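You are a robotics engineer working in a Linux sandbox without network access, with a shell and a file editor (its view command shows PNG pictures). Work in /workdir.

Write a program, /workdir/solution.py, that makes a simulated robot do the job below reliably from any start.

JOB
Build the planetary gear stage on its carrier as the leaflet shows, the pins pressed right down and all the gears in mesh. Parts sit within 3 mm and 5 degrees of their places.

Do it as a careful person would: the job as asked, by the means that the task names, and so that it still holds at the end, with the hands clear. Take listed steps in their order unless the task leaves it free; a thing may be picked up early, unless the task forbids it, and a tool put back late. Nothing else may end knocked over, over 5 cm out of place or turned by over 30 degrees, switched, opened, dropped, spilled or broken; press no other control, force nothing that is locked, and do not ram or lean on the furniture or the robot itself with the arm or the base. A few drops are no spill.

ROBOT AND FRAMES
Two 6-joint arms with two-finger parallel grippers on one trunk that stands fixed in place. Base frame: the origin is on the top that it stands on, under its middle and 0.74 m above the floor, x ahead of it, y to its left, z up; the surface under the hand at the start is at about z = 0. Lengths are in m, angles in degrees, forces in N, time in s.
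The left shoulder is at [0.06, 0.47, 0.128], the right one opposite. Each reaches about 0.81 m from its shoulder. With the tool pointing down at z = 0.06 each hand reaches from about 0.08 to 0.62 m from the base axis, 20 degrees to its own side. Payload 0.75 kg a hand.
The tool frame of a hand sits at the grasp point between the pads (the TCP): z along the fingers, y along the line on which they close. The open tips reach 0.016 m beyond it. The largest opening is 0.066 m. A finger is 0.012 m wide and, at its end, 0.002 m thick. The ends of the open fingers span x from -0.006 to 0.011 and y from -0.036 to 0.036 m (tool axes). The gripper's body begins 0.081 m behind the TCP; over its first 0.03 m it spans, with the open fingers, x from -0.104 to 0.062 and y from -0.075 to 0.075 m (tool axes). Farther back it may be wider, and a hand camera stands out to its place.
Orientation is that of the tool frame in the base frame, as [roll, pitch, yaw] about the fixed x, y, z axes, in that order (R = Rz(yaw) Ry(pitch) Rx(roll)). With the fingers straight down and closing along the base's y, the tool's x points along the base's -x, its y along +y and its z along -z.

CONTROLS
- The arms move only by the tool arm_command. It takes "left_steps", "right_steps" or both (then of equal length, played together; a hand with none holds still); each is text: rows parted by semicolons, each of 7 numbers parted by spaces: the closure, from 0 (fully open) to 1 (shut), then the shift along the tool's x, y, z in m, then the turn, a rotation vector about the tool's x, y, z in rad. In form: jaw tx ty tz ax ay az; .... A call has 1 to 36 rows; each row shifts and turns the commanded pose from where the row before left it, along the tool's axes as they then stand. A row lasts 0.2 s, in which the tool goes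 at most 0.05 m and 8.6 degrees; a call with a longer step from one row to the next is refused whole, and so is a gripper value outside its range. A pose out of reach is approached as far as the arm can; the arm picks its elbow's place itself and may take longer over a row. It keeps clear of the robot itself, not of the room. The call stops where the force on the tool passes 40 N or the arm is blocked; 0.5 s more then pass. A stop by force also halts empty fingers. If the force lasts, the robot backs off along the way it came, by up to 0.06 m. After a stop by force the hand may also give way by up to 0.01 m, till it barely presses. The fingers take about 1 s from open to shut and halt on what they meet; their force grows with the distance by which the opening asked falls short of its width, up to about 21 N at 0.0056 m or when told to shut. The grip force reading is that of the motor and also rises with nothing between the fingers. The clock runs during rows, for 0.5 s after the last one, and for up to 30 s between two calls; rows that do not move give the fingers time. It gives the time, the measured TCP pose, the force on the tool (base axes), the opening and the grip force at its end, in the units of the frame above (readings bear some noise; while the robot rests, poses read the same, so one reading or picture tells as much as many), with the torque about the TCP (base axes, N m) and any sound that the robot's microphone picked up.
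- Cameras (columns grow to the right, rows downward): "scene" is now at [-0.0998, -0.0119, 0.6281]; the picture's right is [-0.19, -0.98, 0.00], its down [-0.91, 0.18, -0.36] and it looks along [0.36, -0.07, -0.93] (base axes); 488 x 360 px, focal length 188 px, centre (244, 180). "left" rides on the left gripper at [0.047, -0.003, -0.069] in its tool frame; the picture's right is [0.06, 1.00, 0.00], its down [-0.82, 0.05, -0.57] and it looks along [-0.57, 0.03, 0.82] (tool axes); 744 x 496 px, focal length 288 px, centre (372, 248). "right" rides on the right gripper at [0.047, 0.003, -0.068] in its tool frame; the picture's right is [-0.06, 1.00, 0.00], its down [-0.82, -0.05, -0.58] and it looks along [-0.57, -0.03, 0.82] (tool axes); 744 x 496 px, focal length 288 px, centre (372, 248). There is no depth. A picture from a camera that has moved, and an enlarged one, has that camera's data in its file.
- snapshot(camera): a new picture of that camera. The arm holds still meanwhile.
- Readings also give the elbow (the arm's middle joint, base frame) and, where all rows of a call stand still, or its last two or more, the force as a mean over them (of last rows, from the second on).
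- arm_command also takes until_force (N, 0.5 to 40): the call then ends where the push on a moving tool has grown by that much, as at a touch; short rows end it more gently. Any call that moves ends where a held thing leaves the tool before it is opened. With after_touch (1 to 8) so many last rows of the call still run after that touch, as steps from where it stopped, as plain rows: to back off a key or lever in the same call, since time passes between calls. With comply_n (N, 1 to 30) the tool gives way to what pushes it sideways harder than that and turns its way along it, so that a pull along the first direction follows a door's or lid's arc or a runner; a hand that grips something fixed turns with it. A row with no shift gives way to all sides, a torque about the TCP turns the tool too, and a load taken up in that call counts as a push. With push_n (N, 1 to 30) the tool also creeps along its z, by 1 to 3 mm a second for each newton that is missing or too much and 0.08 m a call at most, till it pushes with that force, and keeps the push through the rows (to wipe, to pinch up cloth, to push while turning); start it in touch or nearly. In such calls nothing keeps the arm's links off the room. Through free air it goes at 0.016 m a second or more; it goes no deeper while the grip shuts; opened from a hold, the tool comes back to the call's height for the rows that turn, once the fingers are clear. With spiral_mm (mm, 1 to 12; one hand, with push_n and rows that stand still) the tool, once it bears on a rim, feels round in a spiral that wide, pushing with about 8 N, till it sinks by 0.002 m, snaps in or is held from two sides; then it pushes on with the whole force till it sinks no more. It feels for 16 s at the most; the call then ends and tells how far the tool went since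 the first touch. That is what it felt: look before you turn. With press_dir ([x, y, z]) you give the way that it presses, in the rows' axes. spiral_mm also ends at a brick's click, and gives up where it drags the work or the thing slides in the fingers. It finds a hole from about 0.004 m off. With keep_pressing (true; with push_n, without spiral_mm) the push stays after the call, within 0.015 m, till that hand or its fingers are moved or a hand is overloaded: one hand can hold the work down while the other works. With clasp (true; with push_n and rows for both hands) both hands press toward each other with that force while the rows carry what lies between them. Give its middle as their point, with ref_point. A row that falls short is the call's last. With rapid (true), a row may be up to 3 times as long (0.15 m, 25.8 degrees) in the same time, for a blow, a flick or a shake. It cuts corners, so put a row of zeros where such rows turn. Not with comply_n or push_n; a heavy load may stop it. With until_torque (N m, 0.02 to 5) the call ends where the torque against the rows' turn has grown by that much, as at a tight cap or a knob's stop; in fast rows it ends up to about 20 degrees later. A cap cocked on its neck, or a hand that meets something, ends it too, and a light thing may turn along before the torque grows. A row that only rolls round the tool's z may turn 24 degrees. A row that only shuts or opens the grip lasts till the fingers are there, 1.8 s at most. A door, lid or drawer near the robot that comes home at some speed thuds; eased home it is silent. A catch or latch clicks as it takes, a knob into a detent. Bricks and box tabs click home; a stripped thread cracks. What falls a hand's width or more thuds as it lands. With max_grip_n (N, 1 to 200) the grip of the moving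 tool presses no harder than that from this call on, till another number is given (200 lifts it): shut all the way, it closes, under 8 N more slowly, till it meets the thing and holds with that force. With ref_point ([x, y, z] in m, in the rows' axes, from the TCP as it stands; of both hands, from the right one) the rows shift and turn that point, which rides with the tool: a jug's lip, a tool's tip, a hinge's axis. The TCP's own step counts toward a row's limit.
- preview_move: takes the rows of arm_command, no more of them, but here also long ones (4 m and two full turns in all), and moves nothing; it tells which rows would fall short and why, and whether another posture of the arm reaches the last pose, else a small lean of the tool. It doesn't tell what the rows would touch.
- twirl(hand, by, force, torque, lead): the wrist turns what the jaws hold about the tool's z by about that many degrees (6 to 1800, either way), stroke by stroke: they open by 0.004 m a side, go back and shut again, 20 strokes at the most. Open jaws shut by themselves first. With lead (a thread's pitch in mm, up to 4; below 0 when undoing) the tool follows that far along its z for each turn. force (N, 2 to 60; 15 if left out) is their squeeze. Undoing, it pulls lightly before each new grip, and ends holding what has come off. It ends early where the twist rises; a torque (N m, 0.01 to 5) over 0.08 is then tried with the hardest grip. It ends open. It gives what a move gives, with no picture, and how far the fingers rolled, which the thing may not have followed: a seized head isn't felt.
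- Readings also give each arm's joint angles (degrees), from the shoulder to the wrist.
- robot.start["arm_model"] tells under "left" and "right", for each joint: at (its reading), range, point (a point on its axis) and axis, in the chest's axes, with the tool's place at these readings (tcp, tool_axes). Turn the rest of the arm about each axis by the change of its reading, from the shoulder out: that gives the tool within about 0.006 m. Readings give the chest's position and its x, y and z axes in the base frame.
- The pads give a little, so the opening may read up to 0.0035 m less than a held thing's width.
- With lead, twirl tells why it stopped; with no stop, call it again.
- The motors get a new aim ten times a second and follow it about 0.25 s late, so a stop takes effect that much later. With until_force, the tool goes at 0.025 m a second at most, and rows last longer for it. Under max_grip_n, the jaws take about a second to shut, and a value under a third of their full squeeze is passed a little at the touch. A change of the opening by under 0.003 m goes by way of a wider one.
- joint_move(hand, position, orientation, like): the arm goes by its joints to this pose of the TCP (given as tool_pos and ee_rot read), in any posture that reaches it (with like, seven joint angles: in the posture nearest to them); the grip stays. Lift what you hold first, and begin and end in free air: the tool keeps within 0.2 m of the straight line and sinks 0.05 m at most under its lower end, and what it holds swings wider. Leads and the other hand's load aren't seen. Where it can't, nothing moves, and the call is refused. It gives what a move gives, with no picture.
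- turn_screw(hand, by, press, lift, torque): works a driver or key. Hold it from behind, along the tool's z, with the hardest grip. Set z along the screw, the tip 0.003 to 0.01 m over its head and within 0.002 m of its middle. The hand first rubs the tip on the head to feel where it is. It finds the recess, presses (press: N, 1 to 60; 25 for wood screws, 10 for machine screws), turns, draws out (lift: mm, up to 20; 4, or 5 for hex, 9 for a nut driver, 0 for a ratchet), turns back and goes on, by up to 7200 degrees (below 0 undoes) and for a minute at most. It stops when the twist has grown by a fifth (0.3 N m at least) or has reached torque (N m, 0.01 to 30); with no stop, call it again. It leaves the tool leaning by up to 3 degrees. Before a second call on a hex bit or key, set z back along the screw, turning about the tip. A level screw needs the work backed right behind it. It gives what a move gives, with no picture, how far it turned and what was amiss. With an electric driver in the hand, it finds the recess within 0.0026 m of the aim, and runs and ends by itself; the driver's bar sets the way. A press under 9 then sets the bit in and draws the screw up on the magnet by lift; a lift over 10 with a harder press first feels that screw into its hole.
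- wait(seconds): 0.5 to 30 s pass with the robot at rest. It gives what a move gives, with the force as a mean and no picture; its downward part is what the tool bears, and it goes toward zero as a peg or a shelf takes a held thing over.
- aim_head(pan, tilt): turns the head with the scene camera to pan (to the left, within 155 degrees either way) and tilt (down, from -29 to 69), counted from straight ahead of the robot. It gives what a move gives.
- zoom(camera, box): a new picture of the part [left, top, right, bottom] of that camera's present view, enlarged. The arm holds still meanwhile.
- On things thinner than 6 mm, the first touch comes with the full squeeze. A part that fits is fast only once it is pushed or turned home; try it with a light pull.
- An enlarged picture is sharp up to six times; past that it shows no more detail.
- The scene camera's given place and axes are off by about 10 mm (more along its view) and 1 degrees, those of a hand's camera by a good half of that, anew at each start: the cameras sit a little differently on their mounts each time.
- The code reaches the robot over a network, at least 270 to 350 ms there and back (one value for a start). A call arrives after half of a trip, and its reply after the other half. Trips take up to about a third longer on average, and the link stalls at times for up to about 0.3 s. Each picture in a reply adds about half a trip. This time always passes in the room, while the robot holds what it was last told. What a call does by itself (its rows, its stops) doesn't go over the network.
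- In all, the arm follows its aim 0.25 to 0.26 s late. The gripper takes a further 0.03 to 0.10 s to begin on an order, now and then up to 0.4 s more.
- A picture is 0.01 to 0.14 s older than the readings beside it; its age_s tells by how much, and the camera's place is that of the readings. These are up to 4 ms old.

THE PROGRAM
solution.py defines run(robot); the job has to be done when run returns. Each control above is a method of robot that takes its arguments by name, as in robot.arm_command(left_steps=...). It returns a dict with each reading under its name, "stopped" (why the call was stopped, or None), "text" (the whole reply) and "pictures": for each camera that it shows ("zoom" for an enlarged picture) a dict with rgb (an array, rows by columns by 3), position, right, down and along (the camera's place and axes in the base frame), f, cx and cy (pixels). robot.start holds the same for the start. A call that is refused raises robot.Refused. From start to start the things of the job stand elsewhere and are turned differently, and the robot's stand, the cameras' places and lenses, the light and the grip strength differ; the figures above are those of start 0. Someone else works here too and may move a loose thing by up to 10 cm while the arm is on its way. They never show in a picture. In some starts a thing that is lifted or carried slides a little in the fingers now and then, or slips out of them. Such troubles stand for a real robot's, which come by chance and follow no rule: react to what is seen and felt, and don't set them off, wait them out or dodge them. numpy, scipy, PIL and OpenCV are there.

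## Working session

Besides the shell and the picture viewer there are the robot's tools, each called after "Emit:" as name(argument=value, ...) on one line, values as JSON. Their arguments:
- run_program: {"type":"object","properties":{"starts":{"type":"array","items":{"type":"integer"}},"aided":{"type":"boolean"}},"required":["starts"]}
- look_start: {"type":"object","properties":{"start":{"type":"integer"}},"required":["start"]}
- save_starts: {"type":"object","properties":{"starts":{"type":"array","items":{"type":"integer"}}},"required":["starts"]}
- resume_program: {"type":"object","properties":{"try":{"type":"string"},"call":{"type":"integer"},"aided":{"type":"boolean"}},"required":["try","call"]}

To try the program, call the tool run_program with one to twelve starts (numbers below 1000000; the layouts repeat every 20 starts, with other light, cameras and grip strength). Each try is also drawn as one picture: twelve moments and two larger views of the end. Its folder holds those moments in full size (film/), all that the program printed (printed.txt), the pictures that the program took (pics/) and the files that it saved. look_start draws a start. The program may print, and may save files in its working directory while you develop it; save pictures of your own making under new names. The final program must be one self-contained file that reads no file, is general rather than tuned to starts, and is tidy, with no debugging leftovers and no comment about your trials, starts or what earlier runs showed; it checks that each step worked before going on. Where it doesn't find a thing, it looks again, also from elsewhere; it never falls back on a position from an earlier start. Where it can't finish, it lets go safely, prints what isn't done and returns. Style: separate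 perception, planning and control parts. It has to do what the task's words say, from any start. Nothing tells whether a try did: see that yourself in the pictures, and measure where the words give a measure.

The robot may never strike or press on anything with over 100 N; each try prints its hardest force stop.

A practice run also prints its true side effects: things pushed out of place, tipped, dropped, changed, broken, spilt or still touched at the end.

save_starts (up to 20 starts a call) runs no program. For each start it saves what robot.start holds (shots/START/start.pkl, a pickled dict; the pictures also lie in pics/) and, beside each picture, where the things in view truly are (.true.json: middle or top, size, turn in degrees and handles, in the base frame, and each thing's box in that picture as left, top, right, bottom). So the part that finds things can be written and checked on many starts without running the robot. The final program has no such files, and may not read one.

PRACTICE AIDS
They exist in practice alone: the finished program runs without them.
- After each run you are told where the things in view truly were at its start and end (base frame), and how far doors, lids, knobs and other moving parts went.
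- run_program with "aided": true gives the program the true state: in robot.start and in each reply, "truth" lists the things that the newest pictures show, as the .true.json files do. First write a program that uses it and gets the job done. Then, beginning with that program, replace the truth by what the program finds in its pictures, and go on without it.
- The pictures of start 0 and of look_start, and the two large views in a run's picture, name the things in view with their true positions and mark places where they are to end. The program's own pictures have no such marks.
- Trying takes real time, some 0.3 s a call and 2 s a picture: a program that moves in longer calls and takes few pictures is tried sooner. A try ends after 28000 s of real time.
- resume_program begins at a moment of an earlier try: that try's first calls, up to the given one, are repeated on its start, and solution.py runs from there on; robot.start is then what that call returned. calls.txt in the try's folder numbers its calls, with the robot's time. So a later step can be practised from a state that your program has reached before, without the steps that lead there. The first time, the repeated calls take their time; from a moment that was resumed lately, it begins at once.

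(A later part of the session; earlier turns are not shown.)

Emit:
run_program(starts=[412,413,414,415,416,417,418,419,420,421,422,423])

```text
start 412: the program ran to its end; ended at 693 s after 309 calls; force stops 0; side effects: none; picture: runs/029_start412/film.png
truly, at the start (base frame, m): flanged bronze bush middle [0.117, 0.08, 0.008], turned -104.0 degrees; planet gear middle [-0.019, -0.151, 0.007], turned -71.0 degrees; flanged bronze bush middle [0.108, 0.226, 0.008], turned -64.0 degrees; planet gear middle [0.115, -0.283, 0.007], turned -109.0 degrees; flanged bronze bush middle [0.073, 0.292, 0.008], turned -93.0 degrees; planet gear middle [-0.007, -0.28, 0.007], turned -99.0 degrees; sun gear shaft middle [0.215, -0.389, 0.036], turned -90.0 degrees; carrier plate middle [0.191, 0.33, 0.01], turned -33.0 degrees; ring gear middle [0.221, 0.146, 0.007], turned -84.0 degrees; planet pin middle [0.215, -0.251, 0.024], turned -90.0 degrees; planet pin middle [0.215, -0.293, 0.024], turned -90.0 degrees; planet pin middle [0.215, -0.335, 0.024], turned -90.0 degrees; steel parts dish middle [0.495, 0.43, 0.021], turned -90.0 degrees; paint brush middle [0.515, -0.51, 0.008], turned -76.0 degrees
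truly, at the end (base frame, m): planet gear middle [0.133, -0.078, 0.035], turned -109.0 degrees; planet gear middle [0.183, -0.049, 0.035], turned -106.0 degrees; planet gear middle [0.134, -0.022, 0.035], turned -129.0 degrees; sun gear shaft middle [0.15, -0.05, 0.046], turned -50.0 degrees; carrier plate middle [0.158, -0.05, 0.053], turned -90.0 degrees; ring gear middle [0.15, -0.049, 0.035], turned -126.0 degrees; planet pin middle [0.133, -0.079, 0.034], turned -62.0 degrees; planet pin middle [0.133, -0.021, 0.034], turned -62.0 degrees; planet pin middle [0.183, -0.05, 0.035], turned -60.0 degrees; steel parts dish middle [0.495, 0.43, 0.021], turned -90.0 degrees; paint brush middle [0.515, -0.51, 0.008], turned -76.0 degrees
The gear stage is built.

start 413: the program ran to its end; ended at 797 s after 345 calls; force stops 0; side effects: none; picture: runs/029_start413/film.png
truly, at the start (base frame, m): flanged bronze bush middle [0.002, 0.192, 0.008], turned -76.0 degrees; planet gear middle [0.164, -0.1, 0.007], turned -112.0 degrees; flanged bronze bush middle [0.05, 0.193, 0.008], turned -118.0 degrees; planet gear middle [0.083, -0.158, 0.007], turned -58.0 degrees; flanged bronze bush middle [-0.046, 0.273, 0.008], turned -96.0 degrees; planet gear middle [0.094, -0.279, 0.007], turned -88.0 degrees; sun gear shaft middle [0.215, -0.289, 0.036], turned -90.0 degrees; carrier plate middle [0.279, 0.417, 0.01], turned -54.0 degrees; ring gear middle [0.232, 0.21, 0.007], turned -107.0 degrees; planet pin middle [0.215, -0.151, 0.024], turned -90.0 degrees; planet pin middle [0.215, -0.193, 0.024], turned -90.0 degrees; planet pin middle [0.215, -0.235, 0.024], turned -90.0 degrees; steel parts dish middle [0.495, 0.53, 0.021], turned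 -90.0 degrees; gear stage leaflet middle [0.461, 0.119, 0.133], turned -98.0 degrees; paint brush middle [0.515, -0.41, 0.008], turned -76.0 degrees
truly, at the end (base frame, m): planet gear middle [0.134, 0.022, 0.035], turned -95.0 degrees; flanged bronze bush middle [0.133, 0.079, 0.034], turned -106.0 degrees; planet gear middle [0.134, 0.078, 0.035], turned -53.0 degrees; planet gear middle [0.183, 0.051, 0.035], turned -91.0 degrees; sun gear shaft middle [0.15, 0.05, 0.046], turned -67.0 degrees; carrier plate middle [0.158, 0.05, 0.053], turned -90.0 degrees; ring gear middle [0.149, 0.051, 0.035], turned -78.0 degrees; planet pin middle [0.133, 0.021, 0.034], turned -75.0 degrees; planet pin middle [0.133, 0.079, 0.034], turned -51.0 degrees; planet pin middle [0.183, 0.05, 0.034], turned -72.0 degrees; steel parts dish middle [0.495, 0.53, 0.021], turned -90.0 degrees; paint brush middle [0.515, -0.41, 0.008], turned -76.0 degrees; gear stage leaflet middle [0.461, 0.119, 0.133], turned -98.0 degrees
Trying again: the bush isn't where it was.
The gear stage is built.

start 414: the program ran to its end; ended at 729 s after 314 calls; force stops 0; side effects: none; picture: runs/029_start414/film.png
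truly, at the start (base frame, m): flanged bronze bush middle [0.041, 0.091, 0.008], turned -66.0 degrees; planet gear middle [0.143, -0.181, 0.007], turned -58.0 degrees; flanged bronze bush middle [0.062, 0.177, 0.008], turned -83.0 degrees; planet gear middle [0.075, -0.284, 0.007], turned -98.0 degrees; flanged bronze bush middle [-0.027, 0.12, 0.008], turned -66.0 degrees; planet gear middle [0.007, -0.304, 0.007], turned -72.0 degrees; sun gear shaft middle [0.215, -0.389, 0.036], turned -90.0 degrees; carrier plate middle [0.191, 0.342, 0.01], turned -70.0 degrees; ring gear middle [0.196, 0.131, 0.007], turned -104.0 degrees; planet pin middle [0.215, -0.251, 0.024], turned -90.0 degrees; planet pin middle [0.215, -0.293, 0.024], turned -90.0 degrees; planet pin middle [0.215, -0.335, 0.024], turned -90.0 degrees; steel parts dish middle [0.495, 0.43, 0.021], turned -90.0 degrees; paint brush middle [0.515, -0.51, 0.008], turned -76.0 degrees
truly, at the end (base frame, m): planet gear middle [0.134, -0.079, 0.035], turned -66.0 degrees; planet gear middle [0.183, -0.05, 0.035], turned -104.0 degrees; flanged bronze bush middle [0.134, -0.021, 0.034], turned -22.0 degrees; planet gear middle [0.133, -0.021, 0.035], turned -105.0 degrees; sun gear shaft middle [0.15, -0.05, 0.046], turned -28.0 degrees; carrier plate middle [0.159, -0.05, 0.053], turned -90.0 degrees; ring gear middle [0.15, -0.049, 0.035], turned -90.0 degrees; planet pin middle [0.134, -0.079, 0.034], turned -68.0 degrees; planet pin middle [0.133, -0.021, 0.034], turned -60.0 degrees; planet pin middle [0.183, -0.05, 0.034], turned -50.0 degrees; steel parts dish middle [0.495, 0.43, 0.021], turned -90.0 degrees; paint brush middle [0.515, -0.51, 0.008], turned -76.0 degrees
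The gear stage is built.

start 415: the program ran to its end; ended at 886 s after 390 calls; force stops 0; side effects: none; picture: runs/029_start415/film.png
truly, at the start (base frame, m): flanged bronze bush middle [0.05, 0.101, 0.008], turned -110.0 degrees; planet gear middle [0.092, -0.146, 0.007], turned -66.0 degrees; flanged bronze bush middle [0.106, 0.218, 0.008], turned -83.0 degrees; planet gear middle [0.11, -0.24, 0.007], turned -71.0 degrees; flanged bronze bush middle [-0.02, 0.24, 0.008], turned -114.0 degrees; planet gear middle [-0.023, -0.314, 0.007], turned -106.0 degrees; sun gear shaft middle [0.215, -0.339, 0.036], turned -90.0 degrees; carrier plate middle [0.186, 0.337, 0.01], turned -70.0 degrees; ring gear middle [0.246, 0.168, 0.007], turned -93.0 degrees; planet pin middle [0.215, -0.201, 0.024], turned -90.0 degrees; planet pin middle [0.215, -0.243, 0.024], turned -90.0 degrees; planet pin middle [0.215, -0.285, 0.024], turned -90.0 degrees; steel parts dish middle [0.495, 0.48, 0.021], turned -90.0 degrees; paint brush middle [0.515, -0.46, 0.008], turned -76.0 degrees
truly, at the end (base frame, m): planet gear middle [0.134, -0.029, 0.035], turned -84.0 degrees; planet gear middle [0.133, 0.029, 0.035], turned -62.0 degrees; planet gear middle [0.183, 0.001, 0.035], turned -142.0 degrees; sun gear shaft middle [0.15, 0.0, 0.046], turned -56.0 degrees; carrier plate middle [0.158, 0.0, 0.053], turned -90.0 degrees; ring gear middle [0.15, 0.0, 0.035], turned -89.0 degrees; planet pin middle [0.133, -0.029, 0.034], turned -78.0 degrees; planet pin middle [0.133, 0.029, 0.035], turned -64.0 degrees; planet pin middle [0.183, 0.0, 0.034], turned -60.0 degrees; steel parts dish middle [0.495, 0.48, 0.021], turned -90.0 degrees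; paint brush middle [0.515, -0.46, 0.008], turned -76.0 degrees
Trying again: the left arm was stopped on its way.
The gear stage is built.

start 416: the program ran to its end; ended at 798 s after 327 calls; force stops 0; side effects: none; picture: runs/029_start416/film.png
truly, at the start (base frame, m): flanged bronze bush middle [0.25, -0.24, 0.008], turned 104.0 degrees; planet gear middle [0.241, 0.057, 0.007], turned 126.0 degrees; flanged bronze bush middle [0.255, -0.319, 0.008], turned 72.0 degrees; planet gear middle [0.24, 0.147, 0.007], turned 112.0 degrees; flanged bronze bush middle [0.141, -0.281, 0.008], turned 73.0 degrees; planet gear middle [0.131, 0.145, 0.007], turned 92.0 degrees; sun gear shaft middle [0.035, 0.239, 0.036], turned 90.0 degrees; carrier plate middle [0.199, -0.472, 0.01], turned 92.0 degrees; ring gear middle [0.02, -0.243, 0.007], turned 64.0 degrees
truly, at the end (base frame, m): planet gear middle [0.066, -0.1, 0.035], turned 120.0 degrees; planet gear middle [0.117, -0.071, 0.035], turned 99.0 degrees; planet gear middle [0.116, -0.129, 0.035], turned 79.0 degrees; sun gear shaft middle [0.1, -0.1, 0.046], turned 97.0 degrees; carrier plate middle [0.091, -0.1, 0.053], turned 90.0 degrees; ring gear middle [0.1, -0.1, 0.035], turned 112.0 degrees; planet pin middle [0.116, -0.071, 0.034], turned 89.0 degrees; planet pin middle [0.116, -0.129, 0.034], turned 97.0 degrees; planet pin middle [0.067, -0.1, 0.034], turned 91.0 degrees
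Trying again: the plate has slid in the fingers.
The gear stage is built.

start 417: the program ran to its end; ended at 700 s after 327 calls; force stops 0; side effects: none; picture: runs/029_start417/film.png
truly, at the start (base frame, m): flanged bronze bush middle [0.098, 0.135, 0.008], turned -112.0 degrees; planet gear middle [0.18, -0.157, 0.007], turned -102.0 degrees; flanged bronze bush middle [0.149, 0.249, 0.008], turned -54.0 degrees; planet gear middle [0.046, -0.249, 0.007], turned -107.0 degrees; flanged bronze bush middle [0.082, 0.3, 0.008], turned -72.0 degrees; planet gear middle [0.143, -0.256, 0.007], turned -108.0 degrees; sun gear shaft middle [0.215, -0.389, 0.036], turned -90.0 degrees; carrier plate middle [0.271, 0.308, 0.01], turned -32.0 degrees; ring gear middle [0.218, 0.122, 0.007], turned -98.0 degrees; planet pin middle [0.215, -0.251, 0.024], turned -90.0 degrees; planet pin middle [0.215, -0.293, 0.024], turned -90.0 degrees; planet pin middle [0.215, -0.335, 0.024], turned -90.0 degrees; gear stage leaflet middle [0.455, -0.012, 0.133], turned -105.0 degrees; paint brush middle [0.515, -0.51, 0.008], turned -76.0 degrees
truly, at the end (base frame, m): planet gear middle [0.133, -0.078, 0.035], turned -90.0 degrees; planet gear middle [0.183, -0.049, 0.035], turned -130.0 degrees; planet gear middle [0.133, -0.021, 0.035], turned -111.0 degrees; sun gear shaft middle [0.15, -0.05, 0.046], turned -46.0 degrees; carrier plate middle [0.158, -0.049, 0.053], turned -90.0 degrees; ring gear middle [0.15, -0.049, 0.035], turned -92.0 degrees; planet pin middle [0.133, -0.078, 0.034], turned -67.0 degrees; planet pin middle [0.133, -0.021, 0.034], turned -60.0 degrees; planet pin middle [0.183, -0.049, 0.034], turned -60.0 degrees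; steel parts dish middle [0.495, 0.43, 0.021], turned -90.0 degrees; paint brush middle [0.515, -0.51, 0.008], turned -76.0 degrees
Trying again: the ring isn't where it was.
The gear stage is built.

start 418: the program ran to its end; ended at 721 s after 324 calls; force stops 0; side effects: none; picture: runs/029_start418/film.png
truly, at the start (base frame, m): flanged bronze bush middle [0.116, 0.098, 0.008], turned -62.0 degrees; planet gear middle [0.041, -0.223, 0.007], turned -79.0 degrees; flanged bronze bush middle [0.151, 0.25, 0.008], turned -75.0 degrees; planet gear middle [0.086, -0.29, 0.007], turned -121.0 degrees; flanged bronze bush middle [0.038, 0.145, 0.008], turned -64.0 degrees; planet gear middle [0.154, -0.34, 0.007], turned -69.0 degrees; sun gear shaft middle [0.215, -0.389, 0.036], turned -90.0 degrees; carrier plate middle [0.295, 0.271, 0.01], turned -98.0 degrees; ring gear middle [0.244, 0.105, 0.007], turned -74.0 degrees; planet pin middle [0.215, -0.251, 0.024], turned -90.0 degrees; planet pin middle [0.215, -0.293, 0.024], turned -90.0 degrees; planet pin middle [0.215, -0.335, 0.024], turned -90.0 degrees; steel parts dish middle [0.495, 0.43, 0.021], turned -90.0 degrees; paint brush middle [0.515, -0.51, 0.008], turned -76.0 degrees; gear stage leaflet middle [0.476, -0.069, 0.133], turned -81.0 degrees
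truly, at the end (base frame, m): planet gear middle [0.133, -0.021, 0.035], turned -87.0 degrees; planet gear middle [0.183, -0.05, 0.035], turned -127.0 degrees; planet gear middle [0.134, -0.078, 0.035], turned -48.0 degrees; sun gear shaft middle [0.15, -0.05, 0.046], turned -28.0 degrees; carrier plate middle [0.158, -0.05, 0.053], turned -90.0 degrees; ring gear middle [0.15, -0.05, 0.035], turned -55.0 degrees; planet pin middle [0.133, -0.079, 0.035], turned -60.0 degrees; planet pin middle [0.133, -0.021, 0.035], turned -60.0 degrees; planet pin middle [0.183, -0.05, 0.034], turned -61.0 degrees; steel parts dish middle [0.495, 0.43, 0.021], turned -90.0 degrees; paint brush middle [0.515, -0.51, 0.008], turned -76.0 degrees
The gear stage is built.

start 419: the program ran to its end; ended at 538 s after 259 calls; force stops 0; side effects: none; picture: runs/029_start419/film.png
truly, at the start (base frame, m): flanged bronze bush middle [0.052, 0.138, 0.008], turned -116.0 degrees; planet gear middle [0.101, -0.173, 0.007], turned -86.0 degrees; flanged bronze bush middle [-0.002, 0.169, 0.008], turned -94.0 degrees; planet gear middle [0.057, -0.263, 0.007], turned -90.0 degrees; flanged bronze bush middle [-0.023, 0.259, 0.008], turned -91.0 degrees; planet gear middle [0.005, -0.339, 0.007], turned -109.0 degrees; sun gear shaft middle [0.215, -0.389, 0.036], turned -90.0 degrees; carrier plate middle [0.148, 0.317, 0.01], turned -72.0 degrees; ring gear middle [0.228, 0.14, 0.007], turned -65.0 degrees; planet pin middle [0.215, -0.251, 0.024], turned -90.0 degrees; planet pin middle [0.215, -0.293, 0.024], turned -90.0 degrees; planet pin middle [0.215, -0.335, 0.024], turned -90.0 degrees; steel parts dish middle [0.495, 0.43, 0.021], turned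 -90.0 degrees; paint brush middle [0.515, -0.51, 0.008], turned -76.0 degrees; gear stage leaflet middle [0.474, -0.053, 0.133], turned -99.0 degrees
truly, at the end (base frame, m): flanged bronze bush middle [0.133, -0.079, 0.034], turned 169.0 degrees; planet gear middle [0.134, -0.022, 0.035], turned -84.0 degrees; flanged bronze bush middle [0.134, -0.022, 0.034], turned -71.0 degrees; planet gear middle [0.183, -0.051, 0.035], turned -106.0 degrees; flanged bronze bush middle [0.183, -0.05, 0.034], turned -61.0 degrees; planet gear middle [0.005, -0.339, 0.007], turned -109.0 degrees; sun gear shaft middle [0.215, -0.389, 0.036], turned -90.0 degrees; carrier plate middle [0.148, 0.317, 0.01], turned -72.0 degrees; ring gear middle [0.228, 0.14, 0.007], turned -65.0 degrees; planet pin middle [0.133, -0.079, 0.034], turned -60.0 degrees; planet pin middle [0.134, -0.022, 0.035], turned -51.0 degrees; planet pin middle [0.183, -0.05, 0.035], turned -59.0 degrees; steel parts dish middle [0.495, 0.43, 0.021], turned -90.0 degrees; paint brush middle [0.515, -0.51, 0.008], turned -76.0 degrees
Trying again: the hand was stopped on its way to the planet.
Trying again: the hand was stopped on its way to the planet.
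Trying again: the hand was stopped on its way to the planet.
Trying again: the hand was stopped on its way to the planet.
Trying again: the hand was stopped on its way to the planet.
Trying again: the hand was stopped on its way to the planet.
Trying again: the hand was stopped on its way to the planet.
Trying again: the hand was stopped on its way to the planet.
Trying again: the hand was stopped on its way to the planet.
Trying again: the hand was stopped on its way to the planet.
Giving up: the planet couldn't be fitted.
Not fitted: planet, ring, sun, plate.

start 420: the program ran to its end; ended at 717 s after 323 calls; force stops 0; side effects: none; picture: runs/029_start420/film.png
truly, at the start (base frame, m): flanged bronze bush middle [0.077, 0.088, 0.008], turned -70.0 degrees; planet gear middle [0.039, -0.145, 0.007], turned -62.0 degrees; flanged bronze bush middle [0.029, 0.171, 0.008], turned -88.0 degrees; planet gear middle [0.108, -0.314, 0.007], turned -75.0 degrees; flanged bronze bush middle [-0.023, 0.223, 0.008], turned -67.0 degrees; planet gear middle [-0.022, -0.289, 0.007], turned -106.0 degrees; sun gear shaft middle [0.215, -0.389, 0.036], turned -90.0 degrees; carrier plate middle [0.176, 0.289, 0.01], turned -45.0 degrees; ring gear middle [0.248, 0.102, 0.007], turned -102.0 degrees; planet pin middle [0.215, -0.335, 0.024], turned -90.0 degrees; steel parts dish middle [0.495, 0.43, 0.021], turned -90.0 degrees; paint brush middle [0.515, -0.51, 0.008], turned -76.0 degrees
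truly, at the end (base frame, m): planet gear middle [0.133, -0.079, 0.035], turned -64.0 degrees; planet gear middle [0.133, -0.021, 0.035], turned -62.0 degrees; planet gear middle [0.183, -0.049, 0.035], turned -143.0 degrees; sun gear shaft middle [0.15, -0.05, 0.046], turned -57.0 degrees; carrier plate middle [0.158, -0.049, 0.053], turned -90.0 degrees; ring gear middle [0.15, -0.049, 0.035], turned -61.0 degrees; planet pin middle [0.133, -0.078, 0.035], turned -61.0 degrees; planet pin middle [0.133, -0.021, 0.034], turned -61.0 degrees; planet pin middle [0.183, -0.05, 0.034], turned -59.0 degrees; steel parts dish middle [0.495, 0.43, 0.021], turned -90.0 degrees; paint brush middle [0.515, -0.51, 0.008], turned -76.0 degrees
The gear stage is built.

start 421: the program ran to its end; ended at 758 s after 337 calls; force stops 0; side effects: none; picture: runs/029_start421/film.png
truly, at the start (base frame, m): flanged bronze bush middle [0.014, 0.125, 0.008], turned -90.0 degrees; planet gear middle [0.013, -0.097, 0.007], turned -74.0 degrees; flanged bronze bush middle [-0.035, 0.134, 0.008], turned -53.0 degrees; planet gear middle [0.155, -0.215, 0.007], turned -91.0 degrees; flanged bronze bush middle [0.02, 0.169, 0.008], turned -110.0 degrees; planet gear middle [0.09, -0.25, 0.007], turned -43.0 degrees; sun gear shaft middle [0.215, -0.389, 0.036], turned -90.0 degrees; carrier plate middle [0.219, 0.238, 0.01], turned -95.0 degrees; ring gear middle [0.227, 0.1, 0.007], turned -101.0 degrees; steel parts dish middle [0.495, 0.43, 0.021], turned -90.0 degrees; paint brush middle [0.515, -0.51, 0.008], turned -76.0 degrees; gear stage leaflet middle [0.455, 0.001, 0.133], turned -96.0 degrees
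truly, at the end (base frame, m): planet gear middle [0.133, -0.078, 0.035], turned 50.0 degrees; flanged bronze bush middle [0.133, -0.021, 0.034], turned -15.0 degrees; planet gear middle [0.133, -0.021, 0.035], turned -89.0 degrees; planet gear middle [0.183, -0.049, 0.035], turned -49.0 degrees; sun gear shaft middle [0.15, -0.05, 0.046], turned -49.0 degrees; carrier plate middle [0.158, -0.049, 0.053], turned -90.0 degrees; ring gear middle [0.15, -0.049, 0.035], turned -56.0 degrees; planet pin middle [0.133, -0.078, 0.034], turned -69.0 degrees; planet pin middle [0.133, -0.021, 0.035], turned -60.0 degrees; planet pin middle [0.183, -0.049, 0.034], turned -56.0 degrees; steel parts dish middle [0.495, 0.43, 0.021], turned -90.0 degrees; paint brush middle [0.515, -0.51, 0.008], turned -76.0 degrees
The gear stage is built.

start 422: the program ran to its end; ended at 712 s after 313 calls; force stops 0; side effects: none; picture: runs/029_start422/film.png
truly, at the start (base frame, m): flanged bronze bush middle [0.023, 0.172, 0.008], turned -128.0 degrees; planet gear middle [0.006, -0.119, 0.007], turned -59.0 degrees; flanged bronze bush middle [-0.023, 0.192, 0.008], turned -84.0 degrees; planet gear middle [0.102, -0.194, 0.007], turned -117.0 degrees; flanged bronze bush middle [0.082, 0.266, 0.008], turned -89.0 degrees; planet gear middle [0.081, -0.312, 0.007], turned -53.0 degrees; sun gear shaft middle [0.215, -0.289, 0.036], turned -90.0 degrees; carrier plate middle [0.262, 0.368, 0.01], turned -98.0 degrees; ring gear middle [0.199, 0.219, 0.007], turned -119.0 degrees; planet pin middle [0.215, -0.151, 0.024], turned -90.0 degrees; planet pin middle [0.215, -0.193, 0.024], turned -90.0 degrees; planet pin middle [0.215, -0.235, 0.024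], turned -90.0 degrees; steel parts dish middle [0.495, 0.53, 0.021], turned -90.0 degrees; paint brush middle [0.515, -0.41, 0.008], turned -76.0 degrees; gear stage leaflet middle [0.458, 0.144, 0.133], turned -84.0 degrees
truly, at the end (base frame, m): planet gear middle [0.134, 0.021, 0.035], turned -117.0 degrees; flanged bronze bush middle [0.133, 0.079, 0.034], turned -63.0 degrees; planet gear middle [0.183, 0.05, 0.035], turned -118.0 degrees; planet gear middle [0.133, 0.079, 0.035], turned -59.0 degrees; sun gear shaft middle [0.15, 0.05, 0.046], turned -61.0 degrees; carrier plate middle [0.158, 0.05, 0.053], turned -90.0 degrees; ring gear middle [0.151, 0.05, 0.035], turned 160.0 degrees; planet pin middle [0.133, 0.021, 0.034], turned -73.0 degrees; planet pin middle [0.133, 0.079, 0.034], turned -59.0 degrees; planet pin middle [0.183, 0.05, 0.034], turned -71.0 degrees; steel parts dish middle [0.495, 0.53, 0.021], turned -90.0 degrees; paint brush middle [0.515, -0.41, 0.008], turned -76.0 degrees; gear stage leaflet middle [0.458, 0.144, 0.133], turned -84.0 degrees
The gear stage is built.

start 423: the program ran to its end; ended at 709 s after 318 calls; force stops 0; side effects: none; picture: runs/029_start423/film.png
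truly, at the start (base frame, m): flanged bronze bush middle [0.033, 0.095, 0.008], turned -114.0 degrees; planet gear middle [0.119, -0.218, 0.007], turned -110.0 degrees; flanged bronze bush middle [0.11, 0.072, 0.008], turned -91.0 degrees; planet gear middle [0.11, -0.303, 0.007], turned -95.0 degrees; flanged bronze bush middle [0.008, 0.162, 0.008], turned -117.0 degrees; planet gear middle [0.02, -0.299, 0.007], turned -43.0 degrees; sun gear shaft middle [0.215, -0.389, 0.036], turned -90.0 degrees; carrier plate middle [0.23, 0.341, 0.01], turned -97.0 degrees; ring gear middle [0.221, 0.113, 0.007], turned -93.0 degrees; planet pin middle [0.215, -0.251, 0.024], turned -90.0 degrees; planet pin middle [0.215, -0.293, 0.024], turned -90.0 degrees; planet pin middle [0.215, -0.335, 0.024], turned -90.0 degrees; steel parts dish middle [0.495, 0.43, 0.021], turned -90.0 degrees; gear stage leaflet middle [0.464, -0.139, 0.133], turned -99.0 degrees
truly, at the end (base frame, m): planet gear middle [0.134, -0.078, 0.035], turned -76.0 degrees; planet gear middle [0.183, -0.05, 0.035], turned -96.0 degrees; planet gear middle [0.133, -0.021, 0.035], turned -75.0 degrees; sun gear shaft middle [0.15, -0.05, 0.046], turned -40.0 degrees; carrier plate middle [0.158, -0.049, 0.053], turned -90.0 degrees; ring gear middle [0.15, -0.05, 0.035], turned -79.0 degrees; planet pin middle [0.133, -0.078, 0.034], turned -60.0 degrees; planet pin middle [0.133, -0.021, 0.034], turned -60.0 degrees; planet pin middle [0.183, -0.05, 0.034], turned -52.0 degrees; steel parts dish middle [0.495, 0.43, 0.021], turned -90.0 degrees; paint brush middle [0.515, -0.51, 0.008], turned -76.0 degrees; gear stage leaflet middle [0.464, -0.139, 0.133], turned -99.0 degrees
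The gear stage is built.
```

```bash
cd /workdir; tail -36 runs/029_start419/calls.txt | head -12 | cut -c1-250; cat src/g_linkage.py; ls runs/029_start419/pics | tail -8
```

```text
224 477.6 s arm_command
225 479.7 s arm_command
226 481.2 s arm_command
227 481.5 s snapshot
228 483.3 s arm_command
229 485.1 s arm_command
230 486.6 s arm_command
231 486.9 s snapshot
232 488.6 s arm_command
233 490.9 s arm_command
234 492.2 s arm_command
235 492.5 s snapshot


# ======================================================================================
# Control: the arm's linkage and its calibration
# ======================================================================================

class Linkage:
    """Waist, shoulder, elbow, forearm roll, wrist pitch and wrist roll, with the elbow up."""

    UPPER_ARM = np.array([0.0596, 0.0, 0.300])
    FOREARM, HAND = 0.300, 0.1997
    LOW = np.array([-170, -100, 16, -100, 10, -170]) * DEG
    HIGH = np.array([170, 67, 170, 100, 122, 170]) * DEG

    def __init__(self, shoulder):
        self.shoulder = np.array(shoulder, float)

    def chain(self, q):
        """The tool's pose, and a point and the axis of each joint."""
        waist = about_z(q[0])
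        forearm = waist @ about_y(q[1] + q[2])
        rolled = forearm @ about_z(q[3])
        tool = rolled @ about_y(q[4]) @ about_z(q[5])
        elbow = self.shoulder + waist @ about_y(q[1]) @ self.UPPER_ARM
        wrist = elbow + self.FOREARM * forearm[:, 2]
        points = np.array([self.shoulder, self.shoulder, elbow, wrist, wrist, wrist])
        axes = np.array([UP, waist[:, 1], waist[:, 1], forearm[:, 2], rolled[:, 1], tool[:, 2]])
        return pose(wrist + self.HAND * tool[:, 2], tool), points, axes

    def forward(self, q):
        return self.chain(q)[0]

    def jacobian(self, q, point):
        """How a point of the hand shifts and turns with each joint."""
        T, points, axes = self.chain(q)
        return np.c_[np.cross(axes, carry(T, point) - points), axes].T

    def joints(self, T):
        """Joint angles for a tool pose; a pose out of reach gives the stretched arm."""
        wrist = T[:3, 3] - self.HAND * T[:3, 2] - self.shoulder
        out, upper = math.hypot(wrist[0], wrist[1]), np.linalg.norm(self.UPPER_ARM)
        bend = math.acos(np.clip((wrist @ wrist - upper ** 2 - self.FOREARM ** 2) / (2 * upper * self.FOREARM), -1, 1))
        rise = math.atan2(out, wrist[2]) - bearing(self.FOREARM * heading(bend) + [upper, 0, 0])
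        crank = math.atan2(self.UPPER_ARM[0], self.UPPER_ARM[2])
        R = (about_z(bearing(wrist)) @ about_y(rise + bend)).T @ T[:3, :3]
        return np.array([bearing(wrist), rise - crank, bend + crank, bearing(R[:, 2]),
                         math.acos(np.clip(R[2, 2], -1, 1)), math.atan2(R[2, 1], -R[2, 0])])

    def allows(self, q):
        return bool((q > self.LOW).all() and (q < self.HIGH).all())

    def load(self, q):
        """The torque of the arm's own weight on each joint."""
        T, points, axes = self.chain(q)
        elbow, wrist = points[2], points[3]
        masses = [(1, 0.8, (self.shoulder + elbow) / 2), (2, 0.35, elbow + 0.35 * (wrist - elbow)),
                  (3, 0.45, elbow + 0.8 * (wrist - elbow)), (4, 0.15, wrist + 0.04 * T[:3, 2]),
                  (5, 0.6, wrist + 0.1 * T[:3, 2] - 0.01 * T[:3, 0])]
        torque = np.zeros(6)
        for last, mass, centre in masses:
            lever = centre - points[:last + 1]
            torque[:last + 1] += 9.81 * mass * (lever[:, 0] * axes[:last + 1, 1] - lever[:, 1] * axes[:last + 1, 0])
        return torque


class Calibration:
    """Where a hand truly is at given joint readings, learnt from its camera's views of the fixture.

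    Its values are the joints' offsets, the give of shoulder and elbow under load, the shift of the
    arm's base, and the shift and turn of the hand on the wrist.
    """

    USUAL = np.r_[np.zeros(6), -0.03 * DEG, -0.2 * DEG, np.zeros(9)]
    DEVIATION = np.r_[[2.5 * DEG] * 6, 0.05 * DEG, 0.15 * DEG, [2 * MM] * 3, [1.5 * MM] * 3, [0.5 * DEG] * 3]
    NOISE = spread(0.4 * MM, 0.15 * DEG)

    def __init__(self, linkage):
        self.linkage = linkage
        self.values, self.covariance = self.USUAL.copy(), np.diag(self.DEVIATION ** 2)
        self.sightings = []
        self.latest = None          # joints of the latest sighting, and what the model missed there

    def model(self, q, load):
        """The hand's pose, and its change with the values."""
        bent = q + self.values[:6]
        bent[1:3] += self.values[6:8] * load[1:3]
        flange, points, axes = self.linkage.chain(bent)
        T = flange @ nudged(pose(), self.values[11:])
        joints = np.c_[np.cross(axes, T[:3, 3] - points), axes].T
        T[:3, 3] += self.values[8:11]
        return T, np.c_[joints, joints[:, 1:3] * load[1:3], np.eye(6, 3), np.kron(np.eye(2), flange[:3, :3])]

    def hand(self, q):
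        T = self.model(q, self.linkage.load(q))[0]
        if self.latest is None:
            return T
        there, missed = self.latest
        return nudged(T, missed * math.exp(-np.sum(((q - there)[:5] / (20 * DEG)) ** 2)))

    def doubt(self, q):
        slopes = self.model(q, self.linkage.load(q))[1]
        return slopes @ self.covariance @ slopes.T + self.NOISE

    def joints(self, T, rounds=3):
        """The joint readings at which the hand is at T."""
        aim = T
        for _ in range(rounds):
            q = self.linkage.joints(aim)
            aim = nudged(self.linkage.forward(q), difference(T, self.hand(q)))
        return self.linkage.joints(aim)

    def learn(self, q, T, covariance, lasting=True):
        """Takes in a sighting of the hand; one made under load holds only until the next."""
        load = self.linkage.load(q)
        if lasting:
            self.sightings.append((q, load, T, np.linalg.inv(covariance + self.NOISE)))
            for _ in range(3):
                self._improve()
        self.latest = (q, difference(T, self.model(q, load)[0]))

    def _improve(self):
        information = np.diag(self.DEVIATION ** -2.0)
        pull = information @ (self.USUAL - self.values)
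        for q, load, seen, weight in self.sightings:
            T, slopes = self.model(q, load)
            error = difference(seen, T)
            if len(self.sightings) > 3:
                weight = weight / (1 + error @ weight @ error / 30)
            information = information + slopes.T @ weight @ slopes
            pull = pull + slopes.T @ weight @ error
        self.covariance = np.linalg.inv(information)
        self.values = self.values + self.covariance @ pull
283_right.json
283_right.png
287_right.json
287_right.png
291_right.json
291_right.png
295_right.json
295_right.png
```

View /workdir/runs/029_start419/film.png

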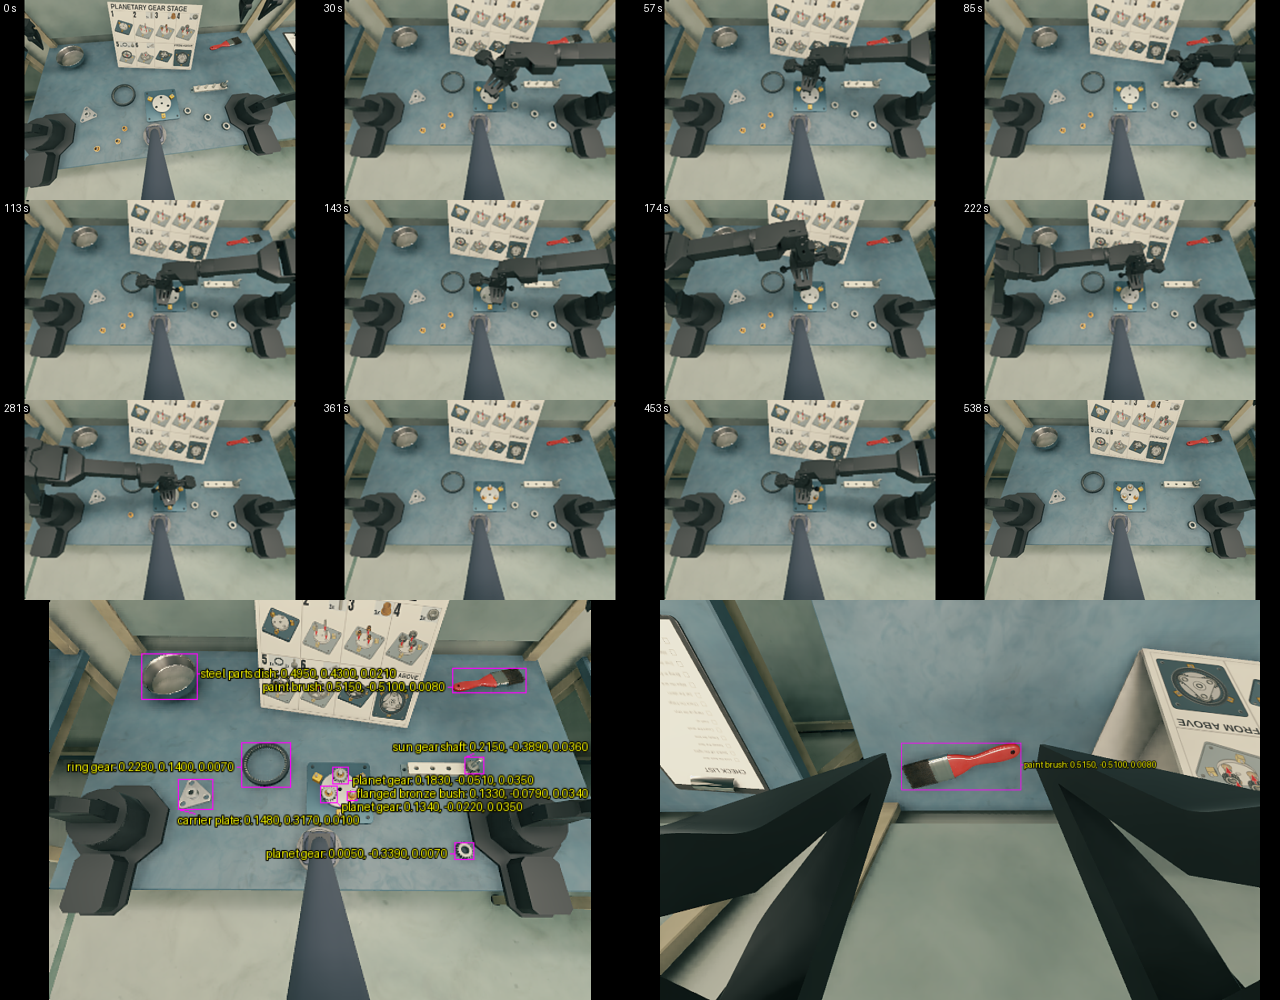

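```bash
cd /workdir; ls; ls src dev; wc -l src/* solution.py; cat runs/029_start419/printed.txt; sed -n 205,262p runs/029_start419/calls.txt | cut -c1-220
```

```text
dev
pics
runs
shots
solution.py
src
start0
dev:
a.txt
b.txt
ba.py
ba2.py
base.py
bias.py
build.py
cams0.pkl
dry.py
e1.py
e2.py
e3.py
ed.py
ev.sh
fb.py
fingba.py
fixP.pkl
fixba.py
fixgeo.py
fr.py
kin.py
kinfit.py
layouts.pkl
lg.sh
lib.py
mklay.py
mont.py
mv.py
mv2.py
mv3.py
ov.py
partba.py
pb.py
pb2.py
ph.py
ph2.py
plot.py
q1.py
q10.py
q11.py
q12.py
q13.py
q14.py
q15.py
q16.py
q17.py
q18.py
q19.py
q2.py
q20.py
q21.py
q22.py
q23.py
q24.py
q25.py
q26.py
q27.py
q28.py
q29.py
q3.py
q30.py
q4.py
q5.py
q6.py
q7.py
q8.py
q9.py
rackba.py
reg.py
scenecams.pkl
scn.py
show.py
sm.py
solution_v1.py
solution_v2.py
src_v1
src_v2
steps.py
stiff.py
t_fing.py
t_scene.py
t_scene2.py
trace.py
x1.py
x2.py
x3.py
x4.py
x5.py
x6.py
x7.py
x_prev.py
x_scene.py
x_steps.py

src:
a_geom.py
b_edges.py
c_parts.py
d_scene.py
e_sight.py
f_plan.py
g_linkage.py
h_arm.py
i_skills.py
j_main.py
   123 src/a_geom.py
   342 src/b_edges.py
   279 src/c_parts.py
   118 src/d_scene.py
   252 src/e_sight.py
   172 src/f_plan.py
   132 src/g_linkage.py
   201 src/h_arm.py
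   263 src/i_skills.py
   186 src/j_main.py
  2068 solution.py
  4136 total
Trying again: the hand was stopped on its way to the planet.
Trying again: the hand was stopped on its way to the planet.
Trying again: the hand was stopped on its way to the planet.
Trying again: the hand was stopped on its way to the planet.
Trying again: the hand was stopped on its way to the planet.
Trying again: the hand was stopped on its way to the planet.
Trying again: the hand was stopped on its way to the planet.
Trying again: the hand was stopped on its way to the planet.
Trying again: the hand was stopped on its way to the planet.
Trying again: the hand was stopped on its way to the planet.
Giving up: the planet couldn't be fitted.
Not fitted: planet, ring, sun, plate.
205 438.4 s arm_command
206 438.7 s zoom
207 442.6 s arm_command
208 442.9 s zoom
209 448.3 s arm_command
210 453.4 s arm_command
211 455.2 s arm_command
212 456.4 s arm_command
213 457.8 s arm_command
214 460.3 s arm_command
215 461.7 s arm_command
216 462.0 s zoom
217 464.3 s arm_command
218 469.7 s arm_command
219 470.0 s snapshot
220 472.0 s arm_command
221 474.1 s arm_command
222 475.5 s arm_command
223 475.8 s snapshot
224 477.6 s arm_command
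225 479.7 s arm_command
226 481.2 s arm_command
227 481.5 s snapshot
228 483.3 s arm_command
229 485.1 s arm_command
230 486.6 s arm_command
231 486.9 s snapshot
232 488.6 s arm_command
233 490.9 s arm_command
234 492.2 s arm_command
235 492.5 s snapshot
236 494.3 s arm_command
237 496.3 s arm_command
238 497.7 s arm_command
239 498.0 s snapshot
240 499.9 s arm_command
241 501.7 s arm_command
242 503.1 s arm_command
243 503.5 s snapshot
244 505.1 s arm_command
245 507.1 s arm_command
246 508.3 s arm_command
247 508.6 s snapshot
248 510.5 s arm_command
249 512.7 s arm_command
250 514.1 s arm_command
251 514.4 s snapshot
252 516.2 s arm_command
253 518.4 s arm_command
254 519.8 s arm_command
255 520.1 s snapshot
256 522.0 s arm_command
257 528.1 s arm_command
258 532.9 s arm_command
259 537.9 s arm_command
```

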